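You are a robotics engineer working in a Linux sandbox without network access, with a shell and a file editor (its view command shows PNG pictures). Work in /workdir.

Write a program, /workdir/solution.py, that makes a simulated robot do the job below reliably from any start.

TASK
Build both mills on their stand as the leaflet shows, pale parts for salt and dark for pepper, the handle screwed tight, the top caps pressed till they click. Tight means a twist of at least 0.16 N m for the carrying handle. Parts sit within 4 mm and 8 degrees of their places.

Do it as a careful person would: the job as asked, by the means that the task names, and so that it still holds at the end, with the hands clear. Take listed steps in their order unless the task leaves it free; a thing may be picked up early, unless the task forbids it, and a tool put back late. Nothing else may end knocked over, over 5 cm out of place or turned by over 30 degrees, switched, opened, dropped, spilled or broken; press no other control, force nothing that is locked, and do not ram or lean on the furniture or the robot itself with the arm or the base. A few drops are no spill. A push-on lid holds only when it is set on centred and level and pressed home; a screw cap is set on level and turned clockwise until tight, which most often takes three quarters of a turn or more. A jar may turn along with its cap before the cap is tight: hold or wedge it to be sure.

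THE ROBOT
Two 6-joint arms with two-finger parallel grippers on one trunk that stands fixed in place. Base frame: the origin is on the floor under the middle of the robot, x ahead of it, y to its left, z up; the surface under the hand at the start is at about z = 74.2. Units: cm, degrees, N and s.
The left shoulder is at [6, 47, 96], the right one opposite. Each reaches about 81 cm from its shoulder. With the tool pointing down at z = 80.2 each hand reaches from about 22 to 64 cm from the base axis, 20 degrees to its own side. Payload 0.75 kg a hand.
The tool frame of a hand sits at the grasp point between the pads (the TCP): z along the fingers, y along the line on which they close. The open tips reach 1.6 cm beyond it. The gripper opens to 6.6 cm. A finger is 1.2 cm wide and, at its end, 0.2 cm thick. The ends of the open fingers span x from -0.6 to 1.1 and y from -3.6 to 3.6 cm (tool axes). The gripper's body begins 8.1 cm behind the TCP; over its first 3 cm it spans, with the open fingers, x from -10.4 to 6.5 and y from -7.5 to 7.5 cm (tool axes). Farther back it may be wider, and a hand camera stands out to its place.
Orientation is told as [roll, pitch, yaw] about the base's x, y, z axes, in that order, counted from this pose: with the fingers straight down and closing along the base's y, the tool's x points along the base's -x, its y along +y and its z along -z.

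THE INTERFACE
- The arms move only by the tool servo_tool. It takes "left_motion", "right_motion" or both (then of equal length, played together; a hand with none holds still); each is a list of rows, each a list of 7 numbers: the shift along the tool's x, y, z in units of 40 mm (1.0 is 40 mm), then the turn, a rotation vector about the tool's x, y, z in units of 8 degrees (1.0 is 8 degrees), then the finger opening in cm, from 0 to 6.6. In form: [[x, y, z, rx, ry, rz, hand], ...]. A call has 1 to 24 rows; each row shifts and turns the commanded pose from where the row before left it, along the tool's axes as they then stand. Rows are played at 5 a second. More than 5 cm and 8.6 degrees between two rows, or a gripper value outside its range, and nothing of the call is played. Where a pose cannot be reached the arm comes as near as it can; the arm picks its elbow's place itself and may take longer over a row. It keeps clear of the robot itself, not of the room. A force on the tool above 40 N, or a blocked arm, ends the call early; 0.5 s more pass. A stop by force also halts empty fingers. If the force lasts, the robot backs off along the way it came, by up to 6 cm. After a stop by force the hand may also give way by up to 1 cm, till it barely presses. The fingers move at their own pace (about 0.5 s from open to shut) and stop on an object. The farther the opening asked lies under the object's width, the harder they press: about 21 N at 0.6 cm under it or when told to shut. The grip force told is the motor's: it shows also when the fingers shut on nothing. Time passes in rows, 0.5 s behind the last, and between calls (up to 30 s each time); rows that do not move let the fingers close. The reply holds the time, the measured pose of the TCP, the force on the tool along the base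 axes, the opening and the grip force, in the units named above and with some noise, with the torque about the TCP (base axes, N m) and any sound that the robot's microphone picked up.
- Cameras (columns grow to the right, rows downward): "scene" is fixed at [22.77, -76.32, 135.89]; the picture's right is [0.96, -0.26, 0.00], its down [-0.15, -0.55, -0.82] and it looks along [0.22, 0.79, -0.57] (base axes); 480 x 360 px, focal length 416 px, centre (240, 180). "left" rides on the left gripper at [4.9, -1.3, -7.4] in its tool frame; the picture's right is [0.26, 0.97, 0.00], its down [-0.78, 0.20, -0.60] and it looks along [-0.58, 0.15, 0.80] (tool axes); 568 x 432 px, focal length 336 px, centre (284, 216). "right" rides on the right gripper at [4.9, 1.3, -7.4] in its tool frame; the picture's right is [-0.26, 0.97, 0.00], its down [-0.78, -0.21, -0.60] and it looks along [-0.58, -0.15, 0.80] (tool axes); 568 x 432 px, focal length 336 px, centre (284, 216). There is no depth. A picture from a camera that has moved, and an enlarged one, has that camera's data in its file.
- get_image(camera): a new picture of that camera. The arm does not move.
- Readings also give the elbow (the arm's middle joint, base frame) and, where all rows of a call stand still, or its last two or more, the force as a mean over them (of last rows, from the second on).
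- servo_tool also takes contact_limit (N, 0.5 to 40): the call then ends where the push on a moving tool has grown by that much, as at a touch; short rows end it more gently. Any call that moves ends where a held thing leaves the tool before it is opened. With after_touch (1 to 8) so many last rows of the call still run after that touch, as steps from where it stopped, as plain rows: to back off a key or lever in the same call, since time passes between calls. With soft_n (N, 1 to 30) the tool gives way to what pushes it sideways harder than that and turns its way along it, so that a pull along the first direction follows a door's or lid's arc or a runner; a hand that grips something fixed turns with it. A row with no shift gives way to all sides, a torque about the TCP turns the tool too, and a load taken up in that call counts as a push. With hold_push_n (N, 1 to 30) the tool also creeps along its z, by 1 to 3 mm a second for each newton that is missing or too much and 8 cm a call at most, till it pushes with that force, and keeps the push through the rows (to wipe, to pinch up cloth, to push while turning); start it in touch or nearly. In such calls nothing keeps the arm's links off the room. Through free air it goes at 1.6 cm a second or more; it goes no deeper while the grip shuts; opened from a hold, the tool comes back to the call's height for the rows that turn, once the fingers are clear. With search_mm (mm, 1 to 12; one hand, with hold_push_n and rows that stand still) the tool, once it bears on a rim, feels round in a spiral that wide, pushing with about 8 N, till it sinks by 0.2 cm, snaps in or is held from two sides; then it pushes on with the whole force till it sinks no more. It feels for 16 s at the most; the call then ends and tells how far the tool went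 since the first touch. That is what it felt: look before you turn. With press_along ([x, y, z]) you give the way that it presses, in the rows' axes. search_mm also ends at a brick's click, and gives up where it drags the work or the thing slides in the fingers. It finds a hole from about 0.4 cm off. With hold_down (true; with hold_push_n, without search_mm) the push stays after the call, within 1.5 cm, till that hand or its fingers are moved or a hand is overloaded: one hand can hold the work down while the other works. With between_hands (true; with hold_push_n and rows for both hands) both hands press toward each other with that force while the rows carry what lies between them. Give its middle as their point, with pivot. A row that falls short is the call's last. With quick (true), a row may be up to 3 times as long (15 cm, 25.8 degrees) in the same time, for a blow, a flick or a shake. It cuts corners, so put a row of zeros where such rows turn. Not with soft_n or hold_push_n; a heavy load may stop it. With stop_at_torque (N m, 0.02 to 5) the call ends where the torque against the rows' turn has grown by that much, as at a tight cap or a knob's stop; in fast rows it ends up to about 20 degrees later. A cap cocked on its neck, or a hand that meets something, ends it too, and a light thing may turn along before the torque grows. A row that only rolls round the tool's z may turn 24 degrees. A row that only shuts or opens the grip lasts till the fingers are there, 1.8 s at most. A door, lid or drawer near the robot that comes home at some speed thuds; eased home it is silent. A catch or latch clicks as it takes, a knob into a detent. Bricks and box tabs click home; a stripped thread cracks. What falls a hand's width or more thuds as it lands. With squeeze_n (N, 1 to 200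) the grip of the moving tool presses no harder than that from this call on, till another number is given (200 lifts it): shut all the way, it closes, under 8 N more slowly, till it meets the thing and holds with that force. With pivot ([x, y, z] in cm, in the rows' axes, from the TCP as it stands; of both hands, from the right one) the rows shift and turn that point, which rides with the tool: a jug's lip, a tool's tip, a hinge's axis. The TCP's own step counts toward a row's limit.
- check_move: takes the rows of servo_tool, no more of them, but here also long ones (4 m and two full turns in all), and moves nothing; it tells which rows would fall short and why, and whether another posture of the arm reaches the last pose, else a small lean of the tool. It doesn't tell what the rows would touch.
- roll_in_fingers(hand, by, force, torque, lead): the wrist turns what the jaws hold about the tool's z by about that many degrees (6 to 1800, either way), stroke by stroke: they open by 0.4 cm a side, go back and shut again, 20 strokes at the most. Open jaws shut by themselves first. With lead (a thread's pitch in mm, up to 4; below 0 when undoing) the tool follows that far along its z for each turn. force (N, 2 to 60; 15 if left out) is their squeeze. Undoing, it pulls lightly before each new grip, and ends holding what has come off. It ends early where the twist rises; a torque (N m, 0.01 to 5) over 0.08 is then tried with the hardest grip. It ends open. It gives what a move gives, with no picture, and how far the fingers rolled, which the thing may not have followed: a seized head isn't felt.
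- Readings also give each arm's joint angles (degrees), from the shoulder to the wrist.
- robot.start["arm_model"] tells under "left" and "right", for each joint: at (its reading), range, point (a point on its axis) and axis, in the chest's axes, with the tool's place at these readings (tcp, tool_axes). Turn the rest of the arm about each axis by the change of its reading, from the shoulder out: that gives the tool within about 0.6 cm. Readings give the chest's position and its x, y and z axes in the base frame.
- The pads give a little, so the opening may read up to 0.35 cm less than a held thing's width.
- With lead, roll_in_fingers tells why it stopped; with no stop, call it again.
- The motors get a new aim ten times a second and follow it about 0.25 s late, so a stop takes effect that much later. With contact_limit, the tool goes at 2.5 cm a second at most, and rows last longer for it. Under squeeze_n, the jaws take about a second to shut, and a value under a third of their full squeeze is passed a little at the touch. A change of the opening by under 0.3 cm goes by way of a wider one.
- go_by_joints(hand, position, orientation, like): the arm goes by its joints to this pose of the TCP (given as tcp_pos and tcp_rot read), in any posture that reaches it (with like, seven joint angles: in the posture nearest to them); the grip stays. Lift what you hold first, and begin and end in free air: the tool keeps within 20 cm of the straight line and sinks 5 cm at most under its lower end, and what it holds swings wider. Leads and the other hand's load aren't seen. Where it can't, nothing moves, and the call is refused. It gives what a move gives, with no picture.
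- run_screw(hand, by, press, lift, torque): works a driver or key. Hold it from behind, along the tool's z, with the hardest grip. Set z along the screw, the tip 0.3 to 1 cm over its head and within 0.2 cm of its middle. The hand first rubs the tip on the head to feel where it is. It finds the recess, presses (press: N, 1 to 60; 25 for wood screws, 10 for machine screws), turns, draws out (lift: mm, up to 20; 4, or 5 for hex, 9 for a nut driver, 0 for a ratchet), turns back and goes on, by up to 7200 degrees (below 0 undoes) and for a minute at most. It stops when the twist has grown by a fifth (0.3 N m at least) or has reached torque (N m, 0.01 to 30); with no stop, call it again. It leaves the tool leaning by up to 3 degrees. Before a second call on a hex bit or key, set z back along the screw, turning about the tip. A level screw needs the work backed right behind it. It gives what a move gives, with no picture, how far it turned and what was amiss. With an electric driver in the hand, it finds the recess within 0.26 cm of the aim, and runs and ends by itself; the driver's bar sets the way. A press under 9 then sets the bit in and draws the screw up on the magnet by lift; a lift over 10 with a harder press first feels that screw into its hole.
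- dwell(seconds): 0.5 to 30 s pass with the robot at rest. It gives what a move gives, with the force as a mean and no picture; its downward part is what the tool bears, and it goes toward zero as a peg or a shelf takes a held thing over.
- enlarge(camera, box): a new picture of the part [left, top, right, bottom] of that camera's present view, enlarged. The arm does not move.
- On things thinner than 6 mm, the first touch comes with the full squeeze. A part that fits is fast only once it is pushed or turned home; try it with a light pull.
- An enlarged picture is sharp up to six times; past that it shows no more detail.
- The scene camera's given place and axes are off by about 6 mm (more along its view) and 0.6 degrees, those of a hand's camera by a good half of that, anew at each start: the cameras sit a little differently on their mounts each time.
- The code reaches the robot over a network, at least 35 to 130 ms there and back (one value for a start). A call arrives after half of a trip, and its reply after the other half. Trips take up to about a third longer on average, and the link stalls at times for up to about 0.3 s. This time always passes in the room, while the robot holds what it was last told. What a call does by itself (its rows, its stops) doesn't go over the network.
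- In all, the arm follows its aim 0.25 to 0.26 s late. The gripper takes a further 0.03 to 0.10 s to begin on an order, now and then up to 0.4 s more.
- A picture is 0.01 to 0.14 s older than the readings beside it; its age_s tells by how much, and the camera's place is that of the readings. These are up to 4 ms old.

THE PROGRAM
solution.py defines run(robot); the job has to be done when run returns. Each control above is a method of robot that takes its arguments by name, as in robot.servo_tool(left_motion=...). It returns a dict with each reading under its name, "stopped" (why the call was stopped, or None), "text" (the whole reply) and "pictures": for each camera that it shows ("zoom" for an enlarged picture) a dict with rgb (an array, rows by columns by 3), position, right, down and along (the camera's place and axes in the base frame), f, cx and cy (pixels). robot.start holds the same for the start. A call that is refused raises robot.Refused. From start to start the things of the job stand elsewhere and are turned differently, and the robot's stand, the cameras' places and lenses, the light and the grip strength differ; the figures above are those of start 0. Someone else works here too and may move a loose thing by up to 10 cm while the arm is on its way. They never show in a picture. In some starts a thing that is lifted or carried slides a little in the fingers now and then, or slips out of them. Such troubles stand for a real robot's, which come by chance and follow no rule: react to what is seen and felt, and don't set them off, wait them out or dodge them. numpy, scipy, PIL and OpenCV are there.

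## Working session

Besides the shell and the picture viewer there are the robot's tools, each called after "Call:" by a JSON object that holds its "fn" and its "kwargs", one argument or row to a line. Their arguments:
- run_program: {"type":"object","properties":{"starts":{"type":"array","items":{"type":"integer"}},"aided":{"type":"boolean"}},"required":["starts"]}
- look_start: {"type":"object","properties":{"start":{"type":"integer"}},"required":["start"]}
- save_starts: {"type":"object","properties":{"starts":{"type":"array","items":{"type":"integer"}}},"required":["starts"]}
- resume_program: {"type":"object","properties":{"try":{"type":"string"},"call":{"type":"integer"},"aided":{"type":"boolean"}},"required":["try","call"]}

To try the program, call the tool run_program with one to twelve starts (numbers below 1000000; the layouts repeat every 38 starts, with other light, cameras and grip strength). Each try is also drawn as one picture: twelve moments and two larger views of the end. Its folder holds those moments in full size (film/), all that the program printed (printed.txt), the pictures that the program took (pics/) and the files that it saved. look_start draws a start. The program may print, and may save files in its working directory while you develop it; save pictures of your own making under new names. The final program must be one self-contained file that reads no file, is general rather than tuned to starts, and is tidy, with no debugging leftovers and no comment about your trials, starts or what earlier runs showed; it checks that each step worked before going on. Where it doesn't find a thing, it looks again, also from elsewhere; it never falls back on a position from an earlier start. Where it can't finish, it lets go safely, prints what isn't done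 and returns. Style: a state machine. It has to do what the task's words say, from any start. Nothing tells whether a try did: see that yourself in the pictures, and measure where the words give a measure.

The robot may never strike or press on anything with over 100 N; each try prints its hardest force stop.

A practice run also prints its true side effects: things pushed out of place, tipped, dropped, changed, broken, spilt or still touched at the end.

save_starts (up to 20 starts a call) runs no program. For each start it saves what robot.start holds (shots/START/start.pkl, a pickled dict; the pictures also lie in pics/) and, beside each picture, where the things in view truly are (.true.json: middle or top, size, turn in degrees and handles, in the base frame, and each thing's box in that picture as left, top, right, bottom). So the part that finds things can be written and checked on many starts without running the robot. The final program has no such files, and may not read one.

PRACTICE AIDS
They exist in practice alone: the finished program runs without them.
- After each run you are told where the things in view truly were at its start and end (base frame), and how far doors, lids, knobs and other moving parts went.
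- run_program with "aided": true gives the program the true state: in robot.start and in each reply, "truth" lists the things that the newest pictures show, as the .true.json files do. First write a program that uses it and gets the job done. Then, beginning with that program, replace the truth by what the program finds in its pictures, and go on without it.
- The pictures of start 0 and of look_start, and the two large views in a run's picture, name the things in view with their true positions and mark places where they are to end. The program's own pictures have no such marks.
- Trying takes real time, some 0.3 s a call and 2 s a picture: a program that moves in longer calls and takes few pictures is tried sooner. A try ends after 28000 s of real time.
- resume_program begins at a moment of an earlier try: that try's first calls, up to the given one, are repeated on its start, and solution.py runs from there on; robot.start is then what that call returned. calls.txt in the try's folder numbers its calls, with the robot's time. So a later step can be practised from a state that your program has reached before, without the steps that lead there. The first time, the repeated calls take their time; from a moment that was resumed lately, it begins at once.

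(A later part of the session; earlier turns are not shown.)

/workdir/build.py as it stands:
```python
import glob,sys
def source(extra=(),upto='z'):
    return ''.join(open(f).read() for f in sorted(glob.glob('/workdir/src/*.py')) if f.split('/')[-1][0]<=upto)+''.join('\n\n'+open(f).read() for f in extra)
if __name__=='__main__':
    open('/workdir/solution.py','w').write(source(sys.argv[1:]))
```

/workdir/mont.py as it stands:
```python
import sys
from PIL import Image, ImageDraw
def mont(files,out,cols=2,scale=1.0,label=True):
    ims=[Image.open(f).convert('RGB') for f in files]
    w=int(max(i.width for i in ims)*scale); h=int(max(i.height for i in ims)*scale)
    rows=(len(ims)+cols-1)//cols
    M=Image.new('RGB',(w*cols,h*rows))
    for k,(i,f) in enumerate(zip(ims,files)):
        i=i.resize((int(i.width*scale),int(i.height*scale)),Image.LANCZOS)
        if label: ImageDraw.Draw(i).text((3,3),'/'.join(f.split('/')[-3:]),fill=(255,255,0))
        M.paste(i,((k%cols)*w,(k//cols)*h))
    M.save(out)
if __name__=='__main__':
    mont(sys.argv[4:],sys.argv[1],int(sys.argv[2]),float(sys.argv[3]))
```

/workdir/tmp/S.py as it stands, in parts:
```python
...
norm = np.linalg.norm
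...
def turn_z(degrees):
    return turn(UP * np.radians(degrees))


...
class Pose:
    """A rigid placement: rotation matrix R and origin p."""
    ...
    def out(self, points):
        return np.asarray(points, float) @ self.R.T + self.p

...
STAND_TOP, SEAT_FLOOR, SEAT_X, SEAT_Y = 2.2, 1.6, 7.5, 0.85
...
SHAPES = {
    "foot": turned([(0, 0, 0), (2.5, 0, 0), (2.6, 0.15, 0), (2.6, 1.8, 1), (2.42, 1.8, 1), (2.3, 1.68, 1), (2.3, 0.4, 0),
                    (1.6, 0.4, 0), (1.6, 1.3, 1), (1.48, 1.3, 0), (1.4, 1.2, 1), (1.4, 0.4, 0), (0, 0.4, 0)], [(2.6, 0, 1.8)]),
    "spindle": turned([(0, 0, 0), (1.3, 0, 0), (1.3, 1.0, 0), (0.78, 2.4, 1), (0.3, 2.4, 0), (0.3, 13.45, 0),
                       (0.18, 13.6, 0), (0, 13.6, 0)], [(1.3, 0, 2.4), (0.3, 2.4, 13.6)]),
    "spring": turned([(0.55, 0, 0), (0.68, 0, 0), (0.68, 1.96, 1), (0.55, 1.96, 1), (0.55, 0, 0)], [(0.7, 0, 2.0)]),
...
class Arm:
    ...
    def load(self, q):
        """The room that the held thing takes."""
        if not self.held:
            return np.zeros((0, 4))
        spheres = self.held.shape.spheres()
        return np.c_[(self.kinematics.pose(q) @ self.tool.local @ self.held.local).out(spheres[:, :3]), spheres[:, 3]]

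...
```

```bash
cd /workdir; for s in 0 2 7; do awk '/choose/,0' runs/016_start$s/out.txt | grep -v "play " | cut -c1-250 | grep -vE "^(left|right|chest)" | head -64; echo; done
```

```text
36 choose ('handle', None) t=52 real=77 cpu=5
   plan right handle [ 62.61 -26.25  74.18] lean 35 heading 20
36 approach ('handle', None) t=52 real=77 cpu=5
   see 38 handle:0.76(92) moved [-0.07  0.02  0.  ] tilt 0.1 true [62.5, -26.2, 82.4] tilt 0 err [ 0.05 -0.03  0.04]
   see 40 handle:0.73(100) moved [-0.03 -0.    0.  ] tilt 0.1 true [62.5, -26.2, 82.4] tilt 0 err [ 0.02 -0.02  0.04]
40 grasp ('handle', None) t=58 real=84 cpu=5
   settle 42 +0 [ 0.1  -0.04 -0.02] -> [ 0.1  -0.04 -0.02] [ 0.05 -0.14 -0.01] True
44 carry ('handle', None) t=64 real=90 cpu=5
sweep -11.690564930538848 98.30943506946116
45 align ('handle', None) t=69 real=98 cpu=5
   see 49 handle:0.64(79)/0.76(202) stand:0.85(24)/0.55(201) moved [-0.07  0.11 -0.08] tilt 1.3 true [50.3, -5.3, 87.4] tilt 1 err [ 0.06 -0.05  0.06]
   settle 50 +1 [0.4  0.32 0.45] -> [ 0.04 -0.04  0.03] [ 0.17 -0.04 -0.35] True
51 thread ('handle', None) t=77 real=111 cpu=6
down base [0.25 0.   1.98] F [-2.5, -2.0, 1.1] M [-0.22, 0.13, 0.14] [('stand', [49.2, -5.5, 76.1], -90.0, 0), ('handle', [50.2, -5.5, 86.7], -29.0, 0)]
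down base [0.27 0.06 1.69] F [-20.4, -13.0, -2.3] M [-0.04, -0.13, -0.13] [('stand', [49.3, -5.5, 76.1], -90.0, 0), ('handle', [50.3, -5.4, 86.4], -30.0, 1)]
down base [0.45 0.44 1.68] F [-7.7, -4.7, 3.7] M [0.08, -0.09, -0.15] [('stand', [49.3, -5.5, 76.1], -90.0, 0), ('handle', [50.5, -5.3, 86.4], -30.0, 1)]
down base [0.56 0.74 1.67] F [-19.7, -12.6, 1.4] M [0.07, 0.05, -0.16] [('stand', [49.3, -5.5, 76.1], -90.0, 0), ('handle', [50.5, -5.1, 86.4], -30.0, 2)]
down base [0.64 0.97 1.65] F [-19.2, -12.7, 2.1] M [-0.05, 0.2, -0.05] [('stand', [49.3, -5.5, 76.1], -90.0, 0), ('handle', [50.6, -5.0, 86.4], -29.0, 3)]
down base [0.83 1.45 1.58] F [-12.4, -8.9, 3.5] M [0.01, 0.28, 0.01] [('stand', [49.3, -5.5, 76.1], -90.0, 0), ('handle', [50.7, -4.7, 86.4], -29.0, 5)]
down base [1.13 1.49 1.57] F [-11.4, -8.0, 1.8] M [-0.05, 0.31, 0.01] [('stand', [49.3, -5.5, 76.1], -90.0, 0), ('handle', [50.9, -4.6, 86.4], -30.0, 6)]
   see 59 handle:0.15(199) stand:0.48(226) moved [0.02 0.04 0.01] tilt 0.6 true [50.9, -4.6, 86.4] tilt 6 err [ 0.24  0.6  -0.08]
59 screw ('handle', None) t=84 real=123 cpu=6
turn 27 base [0.26 0.13 1.67] F [17.1, 11.4, -0.9] M [-0.02, 0.24, 0.11] w 2.86 [('stand', [49.3, -5.5, 76.1], -90.0, 0), ('handle', [50.1, -5.6, 86.4], -56.0, 2)]
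turn 55 base [0.02 0.11 1.68] F [13.7, 13.0, 0.4] M [-0.24, 0.29, -0.01] w 2.86 [('stand', [49.3, -5.5, 76.1], -90.0, 0), ('handle', [49.9, -5.5, 86.4], -84.0, 2)]
   !! 62 servo_tool stopped in row 6 (right hand): the torque grew by the amount asked; the commanded pose is now the measured one []
turn 82 base [ 0.65 -0.54  1.71] F [7.1, 6.7, 3.6] M [-0.23, 0.02, -0.06] w 2.86 [('stand', [49.3, -5.5, 76.1], -90.0, 0), ('handle', [50.4, -6.0, 86.4], -99.0, 1)]
open base [ 0.51 -0.5   1.64] F [6.8, 8.0, 0.7] M [-0.07, -0.02, 0.01] w 4.98 [('stand', [49.3, -5.5, 76.1], -90.0, 0), ('handle', [50.5, -6.6, 86.3], -95.0, 5)]
t: 93.0

36 choose ('handle', None) t=53 real=79 cpu=5
   plan right handle [57.91 -8.42 74.78] lean 35 heading 37
36 approach ('handle', None) t=53 real=79 cpu=5
   see 38 handle:0.77(85) moved [-0.09 -0.08 -0.01] tilt 0.1 true [57.8, -8.4, 83.0] tilt 0 err [ 0.04 -0.11  0.02]
   see 40 handle:0.74(105) moved [-0.04 -0.02  0.  ] tilt 0.2 true [57.8, -8.4, 83.0] tilt 0 err [ 0.01 -0.13  0.02]
40 grasp ('handle', None) t=60 real=87 cpu=5
   settle 42 +1 [0.1  0.06 0.13] -> [0.09 0.08 0.02] [ 0.21 -0.09  0.08] True
45 carry ('handle', None) t=66 real=95 cpu=5
sweep -5.031449900120087 104.9685500998799
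46 align ('handle', None) t=71 real=102 cpu=6
   see 50 handle:0.66(84)/0.72(201) stand:0.61(55)/0.61(170) moved [ 0.09  0.57 -0.01] tilt 2.0 true [45.2, -0.2, 87.4] tilt 2 err [-0.   -0.02  0.06]
   settle 51 +1 [0.13 0.51 0.38] -> [ 0.08 -0.04  0.02] [ 0.53 -0.25 -0.47] True
   see 54 handle:0.61(84)/0.72(207) stand:0.60(80)/0.64(141) moved [-0.01  0.03 -0.02] tilt 0.6 true [45.1, -0.5, 87.0] tilt 0 err [ 0.01 -0.06  0.04]
   settle 55 +0 [ 0.05  0.01 -0.01] -> [ 0.05  0.01 -0.01] [ 0.54 -0.23 -0.44] True
55 thread ('handle', None) t=80 real=120 cpu=7
down base [0.08 0.06 1.88] F [-18.7, -15.6, -4.5] M [0.17, -0.08, -0.13] [('stand', [44.3, -0.5, 76.1], -90.0, 0), ('handle', [45.2, -0.4, 86.6], -11.0, 0)]
down base [0.33 0.23 1.75] F [3.2, 2.1, 2.7] M [-0.17, 0.18, 0.12] [('stand', [44.3, -0.5, 76.1], -90.0, 0), ('handle', [45.3, -0.3, 86.4], -11.0, 0)]
down base [0.26 0.34 1.72] F [-19.4, -15.5, -0.9] M [0.01, -0.06, -0.11] [('stand', [44.3, -0.5, 76.1], -90.0, 0), ('handle', [45.4, -0.2, 86.4], -11.0, 1)]
down base [0.29 0.54 1.69] F [-6.5, -6.6, 5.6] M [-0.27, 0.19, 0.15] [('stand', [44.3, -0.5, 76.1], -90.0, 0), ('handle', [45.4, -0.1, 86.4], -11.0, 1)]
down base [0.33 0.91 1.71] F [-13.7, -11.3, 3.2] M [-0.02, 0.12, 0.01] [('stand', [44.3, -0.5, 76.1], -90.0, 0), ('handle', [45.4, 0.1, 86.4], -11.0, 2)]
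down base [0.34 1.18 1.68] F [-18.5, -15.0, 1.6] M [0.1, 0.12, -0.14] [('stand', [44.3, -0.5, 76.1], -90.0, 0), ('handle', [45.4, 0.3, 86.4], -11.0, 4)]
down base [0.42 1.42 1.66] F [-4.2, -2.9, 5.5] M [-0.37, 0.32, 0.12] [('stand', [44.3, -0.5, 76.1], -90.0, 0), ('handle', [45.5, 0.4, 86.4], -11.0, 4)]
   see 63 handle:0.20(197) stand:0.42(194) moved [-0.02 -0.04 -0.01] tilt 0.4 true [45.5, 0.4, 86.4] tilt 4 err [-0.06  0.47 -0.01]
63 screw ('handle', None) t=87 real=132 cpu=7
turn 27 base [0.01 0.01 1.4 ] F [16.0, 14.5, -1.8] M [-0.12, 0.21, 0.15] w 2.87 [('stand', [44.3, -0.5, 76.1], -90.0, 0), ('handle', [45.1, -0.4, 86.1], -38.0, 1)]
turn 55 base [ 0.16 -0.07  1.8 ] F [12.9, 13.3, -0.6] M [-0.02, 0.28, 0.2] w 2.87 [('stand', [44.3, -0.5, 76.1], -90.0, 0), ('handle', [45.2, -0.5, 86.4], -66.0, 1)]
   !! 66 servo_tool stopped in row 3 (right hand): the torque grew by the amount asked; the commanded pose is now the measured one []
turn 82 base [ 0.72 -0.5   2.11] F [5.4, 6.4, 2.1] M [-0.25, 0.12, -0.02] w 2.87 [('stand', [44.3, -0.5, 76.1], -90.0, 0), ('handle', [45.7, -0.8, 86.8], -74.0, 0)]
open base [ 0.67 -0.44  2.08] F [-0.3, 0.6, 0.7] M [-0.17, 0.12, 0.02] w 5.0 [('stand', [44.3, -0.5, 76.1], -90.0, 0), ('handle', [46.3, -1.1, 86.3], -76.0, 4)]
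t: 96.3

36 choose ('handle', None) t=55 real=76 cpu=5
   plan left handle [48.59 11.09 74.19] lean 40 heading -30
36 approach ('handle', None) t=55 real=76 cpu=5
   see 38 handle:0.81(87) moved [-0.03 -0.04 -0.01] tilt 0.1 true [48.6, 11.0, 82.4] tilt 0 err [-0.05  0.03  0.03]
   see 40 handle:0.76(106) moved [-0.04  0.01  0.01] tilt 0.2 true [48.6, 11.0, 82.4] tilt 0 err [-0.08  0.03  0.04]
40 grasp ('handle', None) t=60 real=84 cpu=5
   settle 42 +0 [-0.05 -0.06  0.03] -> [-0.05 -0.06  0.03] [-0.03  0.21 -0.29] True
44 carry ('handle', None) t=66 real=89 cpu=5
sweep -70.41992188615387 -30.419921886153865
45 align ('handle', None) t=68 real=93 cpu=5
   see 49 handle:0.65(84)/0.70(194) stand:0.00(0)/0.67(260) moved [ 0.4  -0.1  -0.17] tilt 0.8 true [50.4, -6.7, 86.6] tilt 1 err [ 0.04  0.05 -0.06]
   settle 50 +5 [ 0.27 -0.07 -0.44] -> [ 0.02 -0.03 -0.3 ] [ 0.13 -0.06 -0.06] False
   see 57 handle:0.68(86)/0.67(195) stand:0.00(0)/0.64(277) moved [ 0.08  0.05 -0.03] tilt 0.4 true [50.3, -6.6, 86.8] tilt 0 err [-0.01  0.05 -0.09]
   settle 58 +5 [ 0.04  0.07 -0.38] -> [-0.04 -0.03 -0.22] [ 0.16  0.19 -0.19] False
63 thread ('handle', None) t=87 real=123 cpu=6
down base [-0.17  0.22  0.51] F [18.0, -24.7, 0.0] M [0.1, 0.35, 0.03] [('stand', [49.5, -6.6, 76.1], -86.0, 0), ('handle', [50.2, -6.5, 85.3], -114.0, 0)]
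down base [0.14 0.03 0.53] F [15.8, -23.3, 2.6] M [0.38, 0.13, 0.1] [('stand', [49.5, -6.6, 76.1], -86.0, 0), ('handle', [50.2, -6.5, 85.3], -115.0, 0)]
down base [ 0.22 -0.05  0.53] F [-17.0, 23.3, 1.1] M [-0.08, -0.08, -0.13] [('stand', [49.5, -6.6, 76.2], -86.0, 0), ('handle', [50.3, -6.5, 85.3], -114.0, 0)]
down base [ 0.42 -0.05  0.61] F [-7.7, 11.1, 5.7] M [0.17, 0.19, 0.04] [('stand', [49.5, -6.6, 76.3], -86.0, 2), ('handle', [50.6, -6.5, 85.4], -114.0, 2)]
down base [ 0.71 -0.12  0.61] F [-4.6, 7.8, 9.6] M [0.14, 0.36, 0.15] [('stand', [49.6, -6.6, 76.3], -86.0, 2), ('handle', [50.6, -6.5, 85.4], -114.0, 2)]
   see 69 handle:0.28(192) stand:0.28(331) moved [-0.16  0.05 -0.03] tilt 0.5 true [50.6, -6.5, 85.4] tilt 2 err [ 0.17 -0.03 -0.08]
69 screw ('handle', None) t=92 real=133 cpu=7
turn 10 base [0.28 0.12 0.57] F [12.5, -17.7, 3.4] M [0.49, 0.13, 0.08] w 2.87 [('stand', [49.5, -6.6, 76.2], -86.0, 1), ('handle', [50.4, -6.5, 85.4], -125.0, 1)]
turn 20 base [0.09 0.09 0.54] F [7.9, -10.8, -0.1] M [0.22, -0.3, 0.03] w 2.87 [('stand', [49.5, -6.6, 76.2], -86.0, 0), ('handle', [50.3, -6.5, 85.3], -134.0, 0)]
turn 30 base [-0.01  0.01  0.53] F [-8.8, 9.6, 1.0] M [0.23, -0.29, 0.02] w 2.87 [('stand', [49.5, -6.6, 76.2], -86.0, 0), ('handle', [50.3, -6.5, 85.3], -144.0, 0)]
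turn 40 base [-0.05  0.07  0.52] F [-20.4, 20.7, -3.0] M [-0.08, -0.32, 0.1] w 2.87 [('stand', [49.5, -6.6, 76.2], -86.0, 0), ('handle', [50.3, -6.5, 85.3], -154.0, 0)]
open base [ 0.1  -0.13  0.88] F [-17.3, 16.8, -2.4] M [-0.12, -0.23, 0.09] w 4.97 [('stand', [49.5, -6.6, 76.1], -86.0, 0), ('handle', [50.3, -6.5, 85.3], -154.0, 0)]
   settle 76 +0 [-0.02 -0.02  0.14] -> [-0.02 -0.02  0.14] [-0.45 -0.04 -0.07] True
back base [-0.01 -0.14  0.71] F [-13.8, 20.3, -1.9] M [-0.21, -0.06, -0.07] w 4.97 [('stand', [49.5, -6.6, 76.1], -86.0, 0), ('handle', [50.3, -6.5, 85.3], -154.0, 0)]
shut base [ 0.08 -0.07  0.74] F [-13.9, 21.5, -0.2] M [-0.28, -0.09, -0.14] w 2.88 [('stand', [49.5, -6.6, 76.1], -86.0, 0), ('handle', [50.3, -6.5, 85.3], -154.0, 0)]
turn 50 base [ 0.17 -0.14  0.74] F [12.5, -18.0, 3.2] M [0.25, 0.11, 0.11] w 2.88 [('stand', [49.5, -6.6, 76.1], -86.0, 0), ('handle', [50.3, -6.5, 85.3], -164.0, 0)]
turn 60 base [ 0.09 -0.19  0.73] F [12.2, -14.8, -0.1] M [0.0, -0.22, 0.03] w 2.88 [('stand', [49.5, -6.6, 76.1], -86.0, 0), ('handle', [50.3, -6.5, 85.3], -174.0, 0)]
turn 70 base [-0.05 -0.1   0.73] F [-14.1, 13.6, 0.2] M [-0.06, -0.26, 0.08] w 2.88 [('stand', [49.5, -6.6, 76.2], -86.0, 0), ('handle', [50.2, -6.5, 85.3], 176.0, 0)]
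turn 80 base [-0.08 -0.07  0.7 ] F [-14.7, 13.1, -0.2] M [-0.1, -0.35, 0.13] w 2.88 [('stand', [49.5, -6.6, 76.1], -86.0, 0), ('handle', [50.3, -6.5, 85.3], 166.0, 0)]
open base [0.04 0.13 0.55] F [4.6, -4.8, 3.9] M [0.24, 0.11, -0.08] w 4.98 [('stand', [49.5, -6.6, 76.1], -86.0, 0), ('handle', [50.3, -6.5, 85.3], 166.0, 0)]
   settle 84 +0 [0.06 0.02 0.19] -> [0.06 0.02 0.19] [-0.23 -0.16 -0.09] True
back base [ 0.11 -0.04  0.77] F [-2.7, 5.4, 1.8] M [-0.03, 0.07, 0.01] w 4.98 [('stand', [49.5, -6.6, 76.1], -86.0, 0), ('handle', [50.3, -6.5, 85.3], 166.0, 0)]
shut base [ 0.09 -0.02  0.76] F [-5.9, 8.3, 0.4] M [0.04, -0.01, 0.07] w 2.88 [('stand', [49.5, -6.6, 76.1], -86.0, 0), ('handle', [50.3, -6.5, 85.3], 166.0, 0)]
turn 90 base [ 0.18 -0.13  0.75] F [14.0, -18.9, 3.4] M [0.29, 0.22, 0.07] w 2.88 [('stand', [49.5, -6.6, 76.1], -86.0, 0), ('handle', [50.3, -6.5, 85.3], 156.0, 0)]
turn 100 base [ 0.13 -0.16  0.74] F [12.9, -16.2, 0.7] M [0.08, -0.16, 0.06] w 2.88 [('stand', [49.5, -6.6, 76.1], -86.0, 0), ('handle', [50.3, -6.5, 85.3], 145.0, 0)]
turn 110 base [-0.03 -0.07  0.73] F [-5.0, 5.6, -0.4] M [-0.09, -0.39, 0.12] w 2.88 [('stand', [49.5, -6.6, 76.2], -87.0, 0), ('handle', [50.2, -6.5, 85.3], 136.0, 0)]
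turn 120 base [-0.05 -0.18  0.7 ] F [-15.7, 14.0, 0.7] M [-0.06, -0.37, 0.1] w 2.88 [('stand', [49.5, -6.6, 76.1], -87.0, 0), ('handle', [50.2, -6.5, 85.3], 125.0, 0)]
open base [-0.21 -0.28  0.73] F [2.5, -2.1, 0.4] M [0.1, 0.05, -0.02] w 4.95 [('stand', [49.5, -6.6, 76.1], -87.0, 0), ('handle', [50.2, -6.5, 85.3], 125.0, 0)]
   settle 92 +2 [-0.06  0.    0.28] -> [ 0.12 -0.03  0.  ] [-0.07 -0.19 -0.19] True
back base [ 0.18 -0.05  0.58] F [0.4, 0.8, -4.1] M [-0.11, -0.18, -0.04] w 4.95 [('stand', [49.5, -6.6, 76.1], -87.0, 0), ('handle', [50.2, -6.5, 85.3], 125.0, 0)]
shut base [ 0.09 -0.06  0.59] F [-2.2, 2.1, 0.2] M [-0.09, -0.33, -0.01] w 2.82 [('stand', [49.5, -6.6, 76.1], -87.0, 0), ('handle', [50.2, -6.5, 85.3], 125.0, 0)]
turn 130 base [ 0.14 -0.13  0.57] F [16.4, -23.4, 1.4] M [0.29, -0.01, 0.07] w 2.82 [('stand', [49.5, -6.6, 76.1], -87.0, 0), ('handle', [50.2, -6.5, 85.3], 116.0, 0)]
turn 140 base [ 0.04 -0.14  0.61] F [12.6, -17.5, -0.6] M [-0.06, -0.32, 0.05] w 2.82 [('stand', [49.5, -6.6, 76.2], -87.0, 0), ('handle', [50.2, -6.5, 85.3], 105.0, 0)]
turn 150 base [-0.19 -0.3   0.57] F [-13.3, 12.6, -0.2] M [-0.06, -0.27, 0.08] w 2.82 [('stand', [49.3, -6.6, 76.2], -88.0, 0), ('handle', [50.0, -6.6, 85.3], 96.0, 0)]
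turn 160 base [-0.29 -0.23  0.58] F [-16.0, 11.9, 0.3] M [-0.21, -0.3, 0.1] w 2.82 [('stand', [49.3, -6.6, 76.2], -88.0, 0), ('handle', [50.0, -6.6, 85.3], 85.0, 0)]
open base [0.08 0.22 0.58] F [-12.0, 12.1, -0.9] M [-0.16, -0.05, 0.01] w 5.04 [('stand', [49.3, -6.6, 76.1], -88.0, 0), ('handle', [50.0, -6.6, 85.3], 85.0, 0)]
   settle 102 +0 [-0.01 -0.01 -0.02] -> [-0.01 -0.01 -0.02] [-0.23 -0.   -0.03] True
back base [-0.   -0.07  0.56] F [-13.6, 19.3, -0.6] M [-0.22, -0.04, -0.09] w 5.04 [('stand', [49.3, -6.6, 76.1], -88.0, 0), ('handle', [50.0, -6.6, 85.3], 85.0, 0)]
shut base [-0.05 -0.23  0.6 ] F [2.3, -1.7, 4.7] M [0.18, 0.28, 0.04] w 2.82 [('stand', [49.3, -6.6, 76.1], -88.0, 0), ('handle', [50.0, -6.6, 85.3], 85.0, 0)]
turn 170 base [ 0.02 -0.31  0.59] F [13.6, -20.4, 3.8] M [0.25, 0.18, 0.1] w 2.82 [('stand', [49.3, -6.6, 76.1], -88.0, 0), ('handle', [50.0, -6.6, 85.3], 75.0, 0)]
turn 180 base [-0.06 -0.35  0.58] F [15.9, -20.7, 0.4] M [0.27, -0.02, 0.07] w 2.82 [('stand', [49.3, -6.6, 76.1], -88.0, 0), ('handle', [50.0, -6.6, 85.3], 65.0, 0)]
turn 190 base [-0.19 -0.35  0.59] F [-6.6, 2.0, -0.4] M [0.06, -0.13, 0.06] w 2.81 [('stand', [49.2, -6.6, 76.2], -88.0, 0), ('handle', [50.0, -6.6, 85.3], 55.0, 0)]
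turn 200 base [-0.28 -0.32  0.58] F [-18.3, 12.0, 0.1] M [-0.11, -0.32, 0.17] w 2.81 [('stand', [49.2, -6.6, 76.2], -88.0, 0), ('handle', [50.0, -6.6, 85.3], 45.0, 0)]
open base [-0.39 -0.34  0.48] F [9.4, -10.5, 1.8] M [0.26, 0.11, -0.08] w 5.02 [('stand', [49.2, -6.6, 76.1], -88.0, 0), ('handle', [50.0, -6.6, 85.3], 45.0, 0)]
   settle 110 +0 [ 0.08 -0.04  0.08] -> [ 0.08 -0.04  0.08] [-0.31 -0.2   0.37] True
back base [ 0.13 -0.13  0.66] F [-12.8, 20.0, -1.3] M [-0.19, -0.05, -0.08] w 5.02 [('stand', [49.2, -6.6, 76.1], -88.0, 0), ('handle', [50.0, -6.6, 85.3], 45.0, 0)]
shut base [ 0.02 -0.37  0.68] F [-9.8, 15.4, -0.2] M [-0.27, -0.07, -0.1] w 2.77 [('stand', [49.2, -6.7, 76.2], -88.0, 0), ('handle', [49.9, -6.6, 85.3], 45.0, 0)]
turn 210 base [ 0.06 -0.43  0.66] F [17.4, -24.5, 0.8] M [0.14, 0.03, 0.1] w 2.76 [('stand', [49.2, -6.7, 76.1], -88.0, 0), ('handle', [49.9, -6.6, 85.2], 34.0, 0)]
turn 220 base [-0.03 -0.49  0.67] F [13.6, -19.3, 0.0] M [-0.09, -0.23, 0.04] w 2.76 [('stand', [49.2, -6.6, 76.2], -88.0, 0), ('handle', [49.9, -6.6, 85.3], 24.0, 0)]
```

```bash
cd /workdir && grep -v "play " runs/016_start7/out.txt | cut -c1-200 | grep -vE "^(left|right|chest)" | tail -18; ls runs/016_start7/pics | grep -v json | tail -14 | tr '\n' ' '; python3 mont.py tmp/m.png 3 0.9 $(ls runs/016_start7/pics/*zoom.png | tail -11 | sed -n '1p;3p;4p;11p') runs/016_start7/film/11*.png runs/016_start0/ov/0049_1.jpg
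```

```text
shut base [0.06 0.   0.58] F [-13.5, 18.7, 0.1] M [-0.22, -0.22, -0.12] w 2.85 [('stand', [49.4, -6.5, 76.1], -87.0, 0), ('handle', [50.1, -6.4, 85.2], 4.0, 0)]
turn 250 base [ 0.05 -0.04  0.57] F [14.0, -20.1, 3.0] M [0.33, 0.1, 0.09] w 2.85 [('stand', [49.4, -6.5, 76.1], -87.0, 0), ('handle', [50.1, -6.4, 85.2], -7.0, 0)]
turn 260 base [-0.01 -0.08  0.56] F [13.3, -17.7, 3.4] M [0.37, 0.01, 0.04] w 2.85 [('stand', [49.4, -6.5, 76.1], -87.0, 0), ('handle', [50.1, -6.4, 85.2], -17.0, 0)]
turn 270 base [-0.24 -0.19  0.54] F [-16.8, 15.9, 0.5] M [-0.17, -0.28, 0.08] w 2.85 [('stand', [49.2, -6.5, 76.1], -88.0, 0), ('handle', [49.9, -6.5, 85.2], -27.0, 0)]
turn 280 base [-0.28 -0.2   0.53] F [-19.8, 17.1, -0.3] M [-0.01, -0.34, 0.13] w 2.85 [('stand', [49.2, -6.5, 76.2], -88.0, 0), ('handle', [50.0, -6.5, 85.2], -37.0, 0)]
open base [0.2  0.13 0.73] F [-17.4, 17.9, -2.0] M [-0.21, -0.11, 0.06] w 4.95 [('stand', [49.2, -6.5, 76.1], -88.0, 0), ('handle', [49.9, -6.5, 85.2], -37.0, 0)]
   settle 126 +0 [0.03 0.09 0.08] -> [0.03 0.09 0.08] [-0.25 -0.05  0.22] True
back base [0.04 0.03 0.65] F [-12.7, 20.2, -1.3] M [-0.23, -0.03, -0.09] w 4.95 [('stand', [49.2, -6.5, 76.1], -88.0, 0), ('handle', [49.9, -6.5, 85.2], -37.0, 0)]
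shut base [-0.05 -0.15  0.62] F [-12.9, 18.4, 0.2] M [-0.17, -0.15, -0.07] w 2.79 [('stand', [49.2, -6.5, 76.1], -88.0, 0), ('handle', [49.9, -6.5, 85.2], -38.0, 0)]
turn 290 base [-0.04 -0.22  0.61] F [15.3, -20.6, 2.9] M [0.29, 0.16, 0.11] w 2.79 [('stand', [49.2, -6.5, 76.1], -88.0, 0), ('handle', [49.9, -6.5, 85.2], -48.0, 0)]
turn 300 base [-0.25 -0.25  0.64] F [6.2, -11.3, 0.2] M [0.13, -0.09, 0.01] w 2.76 [('stand', [49.1, -6.6, 76.2], -88.0, 0), ('handle', [49.8, -6.5, 85.2], -58.0, 0)]
turn 310 base [-0.16 -0.24  0.59] F [-17.2, 14.4, 0.2] M [-0.09, -0.33, 0.11] w 2.76 [('stand', [49.3, -6.5, 76.1], -87.0, 0), ('handle', [50.0, -6.4, 85.2], -68.0, 0)]
turn 320 base [-0.24 -0.29  0.57] F [-18.8, 13.6, 0.2] M [-0.08, -0.36, 0.13] w 2.76 [('stand', [49.3, -6.5, 76.1], -87.0, 0), ('handle', [50.0, -6.4, 85.2], -78.0, 0)]
open base [0.55 0.36 0.67] F [-17.5, 16.7, -1.7] M [-0.21, -0.1, 0.1] w 4.99 [('stand', [49.3, -6.5, 76.1], -87.0, 0), ('handle', [50.0, -6.4, 85.2], -78.0, 0)]
   settle 134 +1 [-0.14 -0.09  0.03] -> [ 0.06 -0.07  0.06] [-0.16 -0.17 -0.01] True
back base [ 0.11 -0.12  0.64] F [-13.9, 20.7, -2.8] M [-0.15, -0.19, -0.06] w 4.99 [('stand', [49.3, -6.5, 76.1], -87.0, 0), ('handle', [50.0, -6.4, 85.2], -78.0, 0)]
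shut base [ 0.13 -0.12  0.64] F [-8.8, 10.5, 1.0] M [-0.01, -0.03, 0.0] w 2.76 [('stand', [49.3, -6.5, 76.1], -87.0, 0), ('handle', [50.0, -6.4, 85.2], -78.0, 0)]
t: 176.9
049_left.png 059_left.png 060_zoom.png 069_left.png 070_zoom.png 084_zoom.png 090_zoom.png 099_zoom.png 109_zoom.png 120_zoom.png 129_zoom.png 139_zoom.png 148_zoom.png 157_zoom.png 
```

View /workdir/tmp/m.png

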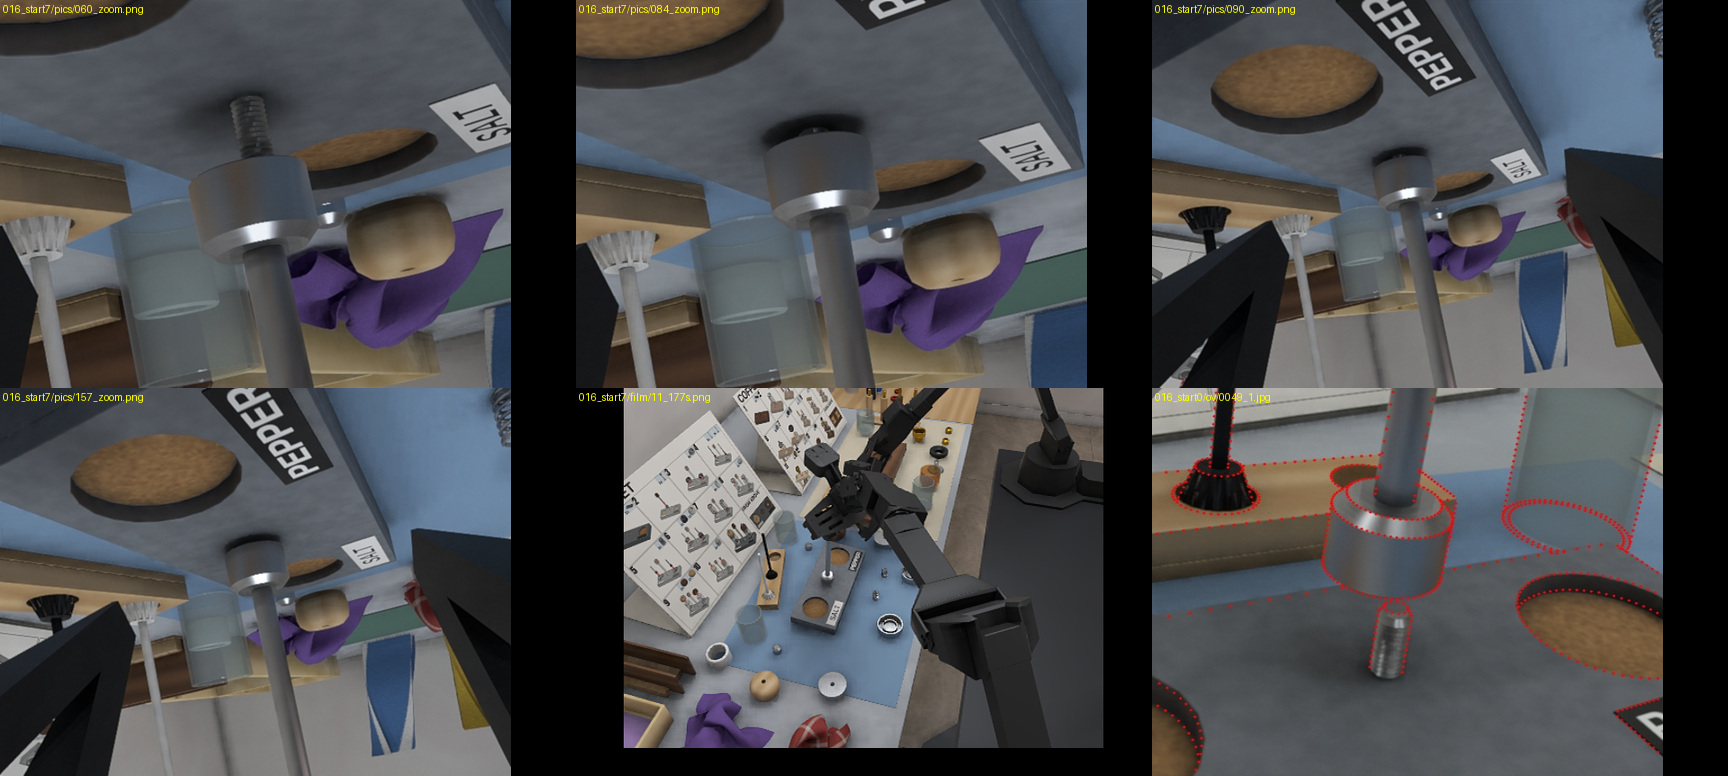

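```bash
cd /workdir && cat >> dev.py <<'E'
import glob
def layout(n):
    T={}
    for f in glob.glob(f'/workdir/shots/{n%38}/pics/*.true.json'):
        j=json.load(open(f)); j=j if isinstance(j,list) else j.get('things',j)
        for t in j: T[t['name'],tuple(t['centre'])]=t
    return [t for t in T.values()]
E
python3 - <<'E'
from dev import *
for n in range(38):
    T=layout(n); s=[t for t in T if t['name']=='mill stand'][0]; h=[t for t in T if 'handle' in t['name']]
    b=Pose(s['centre'],turn_z(s['yaw'])).out([0,SEAT_Y,0]); print(n,b[:2],['%.1f'%norm(b[:2]-[6,y]) for y in (47,-47)],h[0]['centre'] if h else None, [t['name'] for t in T if t['name'].split()[-1] not in SHAPES])
E
```

```text
0 [50.05 -5.5 ] ['68.5', '60.5'] [62.5, -26.2, 82.4] []
1 [46.65 -7.27] ['67.8', '56.8'] [57.3, 7.4, 82.4] []
2 [45.15 -0.5 ] ['61.6', '60.8'] [57.8, -8.4, 83.0] []
3 [50.05 -5.5 ] ['68.5', '60.5'] [40.0, 7.2, 82.4] []
4 [50.05  4.5 ] ['61.2', '67.8'] [62.1, -7.0, 82.4] []
5 [49.75 -3.8 ] ['67.0', '61.5'] [50.3, -22.9, 82.4] []
6 [44.85  1.71] ['59.7', '62.3'] [34.6, -11.9, 82.4] []
7 [50.35 -6.54] ['69.5', '60.0'] [48.6, 11.0, 82.4] []
8 [51.05 -9.57] ['72.3', '58.6'] [59.1, -20.6, 82.4] []
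9 [51.35  4.74] ['62.0', '68.8'] [62.5, -1.6, 83.0] []
10 [47.65 -4.47] ['66.2', '59.5'] [56.3, -11.8, 83.0] []
11 [47.95 -4.64] ['66.5', '59.6'] [57.0, -7.9, 83.0] []
12 [49.05 -5.4 ] ['67.8', '59.9'] [56.7, -3.7, 82.4] []
13 [49.25 -4.04] ['66.9', '61.0'] [60.3, -16.0, 82.4] []
14 [51.15 -3.3 ] ['67.6', '62.8'] [62.3, -12.6, 83.0] []
15 [50.65 -3.77] ['67.6', '62.1'] [63.2, -16.0, 82.4] []
16 [49.35  6.29] ['59.5', '68.7'] [59.3, -3.8, 83.0] []
17 [51.15  0.56] ['64.8', '65.6'] [63.6, -5.1, 83.0] []
18 [50.15 -5.5 ] ['68.6', '60.6'] [39.8, 8.1, 82.4] []
19 [49.15 -5.84] ['68.2', '59.6'] [59.1, 9.0, 82.4] []
20 [51.15  9.51] ['58.7', '72.3'] [63.0, -0.8, 83.0] []
21 [50.05 -5.5 ] ['68.5', '60.5'] [58.4, 9.0, 82.4] []
22 [52.15 10.31] ['59.0', '73.6'] [62.6, 0.9, 82.4] []
23 [52.15  9.09] ['59.7', '72.6'] [62.6, 2.4, 83.0] []
24 [48.95 -5.66] ['68.0', '59.6'] [56.8, -6.4, 82.4] []
25 [50.05 -5.5 ] ['68.5', '60.5'] [57.4, -11.1, 82.4] []
26 [50.05 -5.5 ] ['68.5', '60.5'] [61.7, -11.2, 83.0] []
27 [49.15  0.01] ['63.8', '63.8'] [56.7, -8.1, 82.4] []
28 [50.15 -5.5 ] ['68.6', '60.6'] [59.3, -14.7, 82.4] []
29 [48.44 -6.8 ] ['68.5', '58.5'] [59.2, -3.3, 82.4] []
30 [50.85 -4.  ] ['67.9', '62.1'] [60.0, -13.8, 83.0] []
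31 [ 50.05 -10.5 ] ['72.4', '57.2'] [55.6, 4.7, 82.4] []
32 [50.05 -5.5 ] ['68.5', '60.5'] [61.3, -16.7, 82.4] []
33 [47.55  1.59] ['61.6', '63.9'] [58.1, -4.6, 83.0] []
34 [51.35 -6.54] ['70.2', '60.8'] [64.6, -13.5, 82.4] []
35 [50.05 -5.5 ] ['68.5', '60.5'] [62.9, -16.5, 82.4] []
36 [50.05 -5.5 ] ['68.5', '60.5'] [58.5, -16.7, 82.4] []
37 [48.95  4.57] ['60.4', '67.1'] [61.5, -1.5, 83.0] []
```

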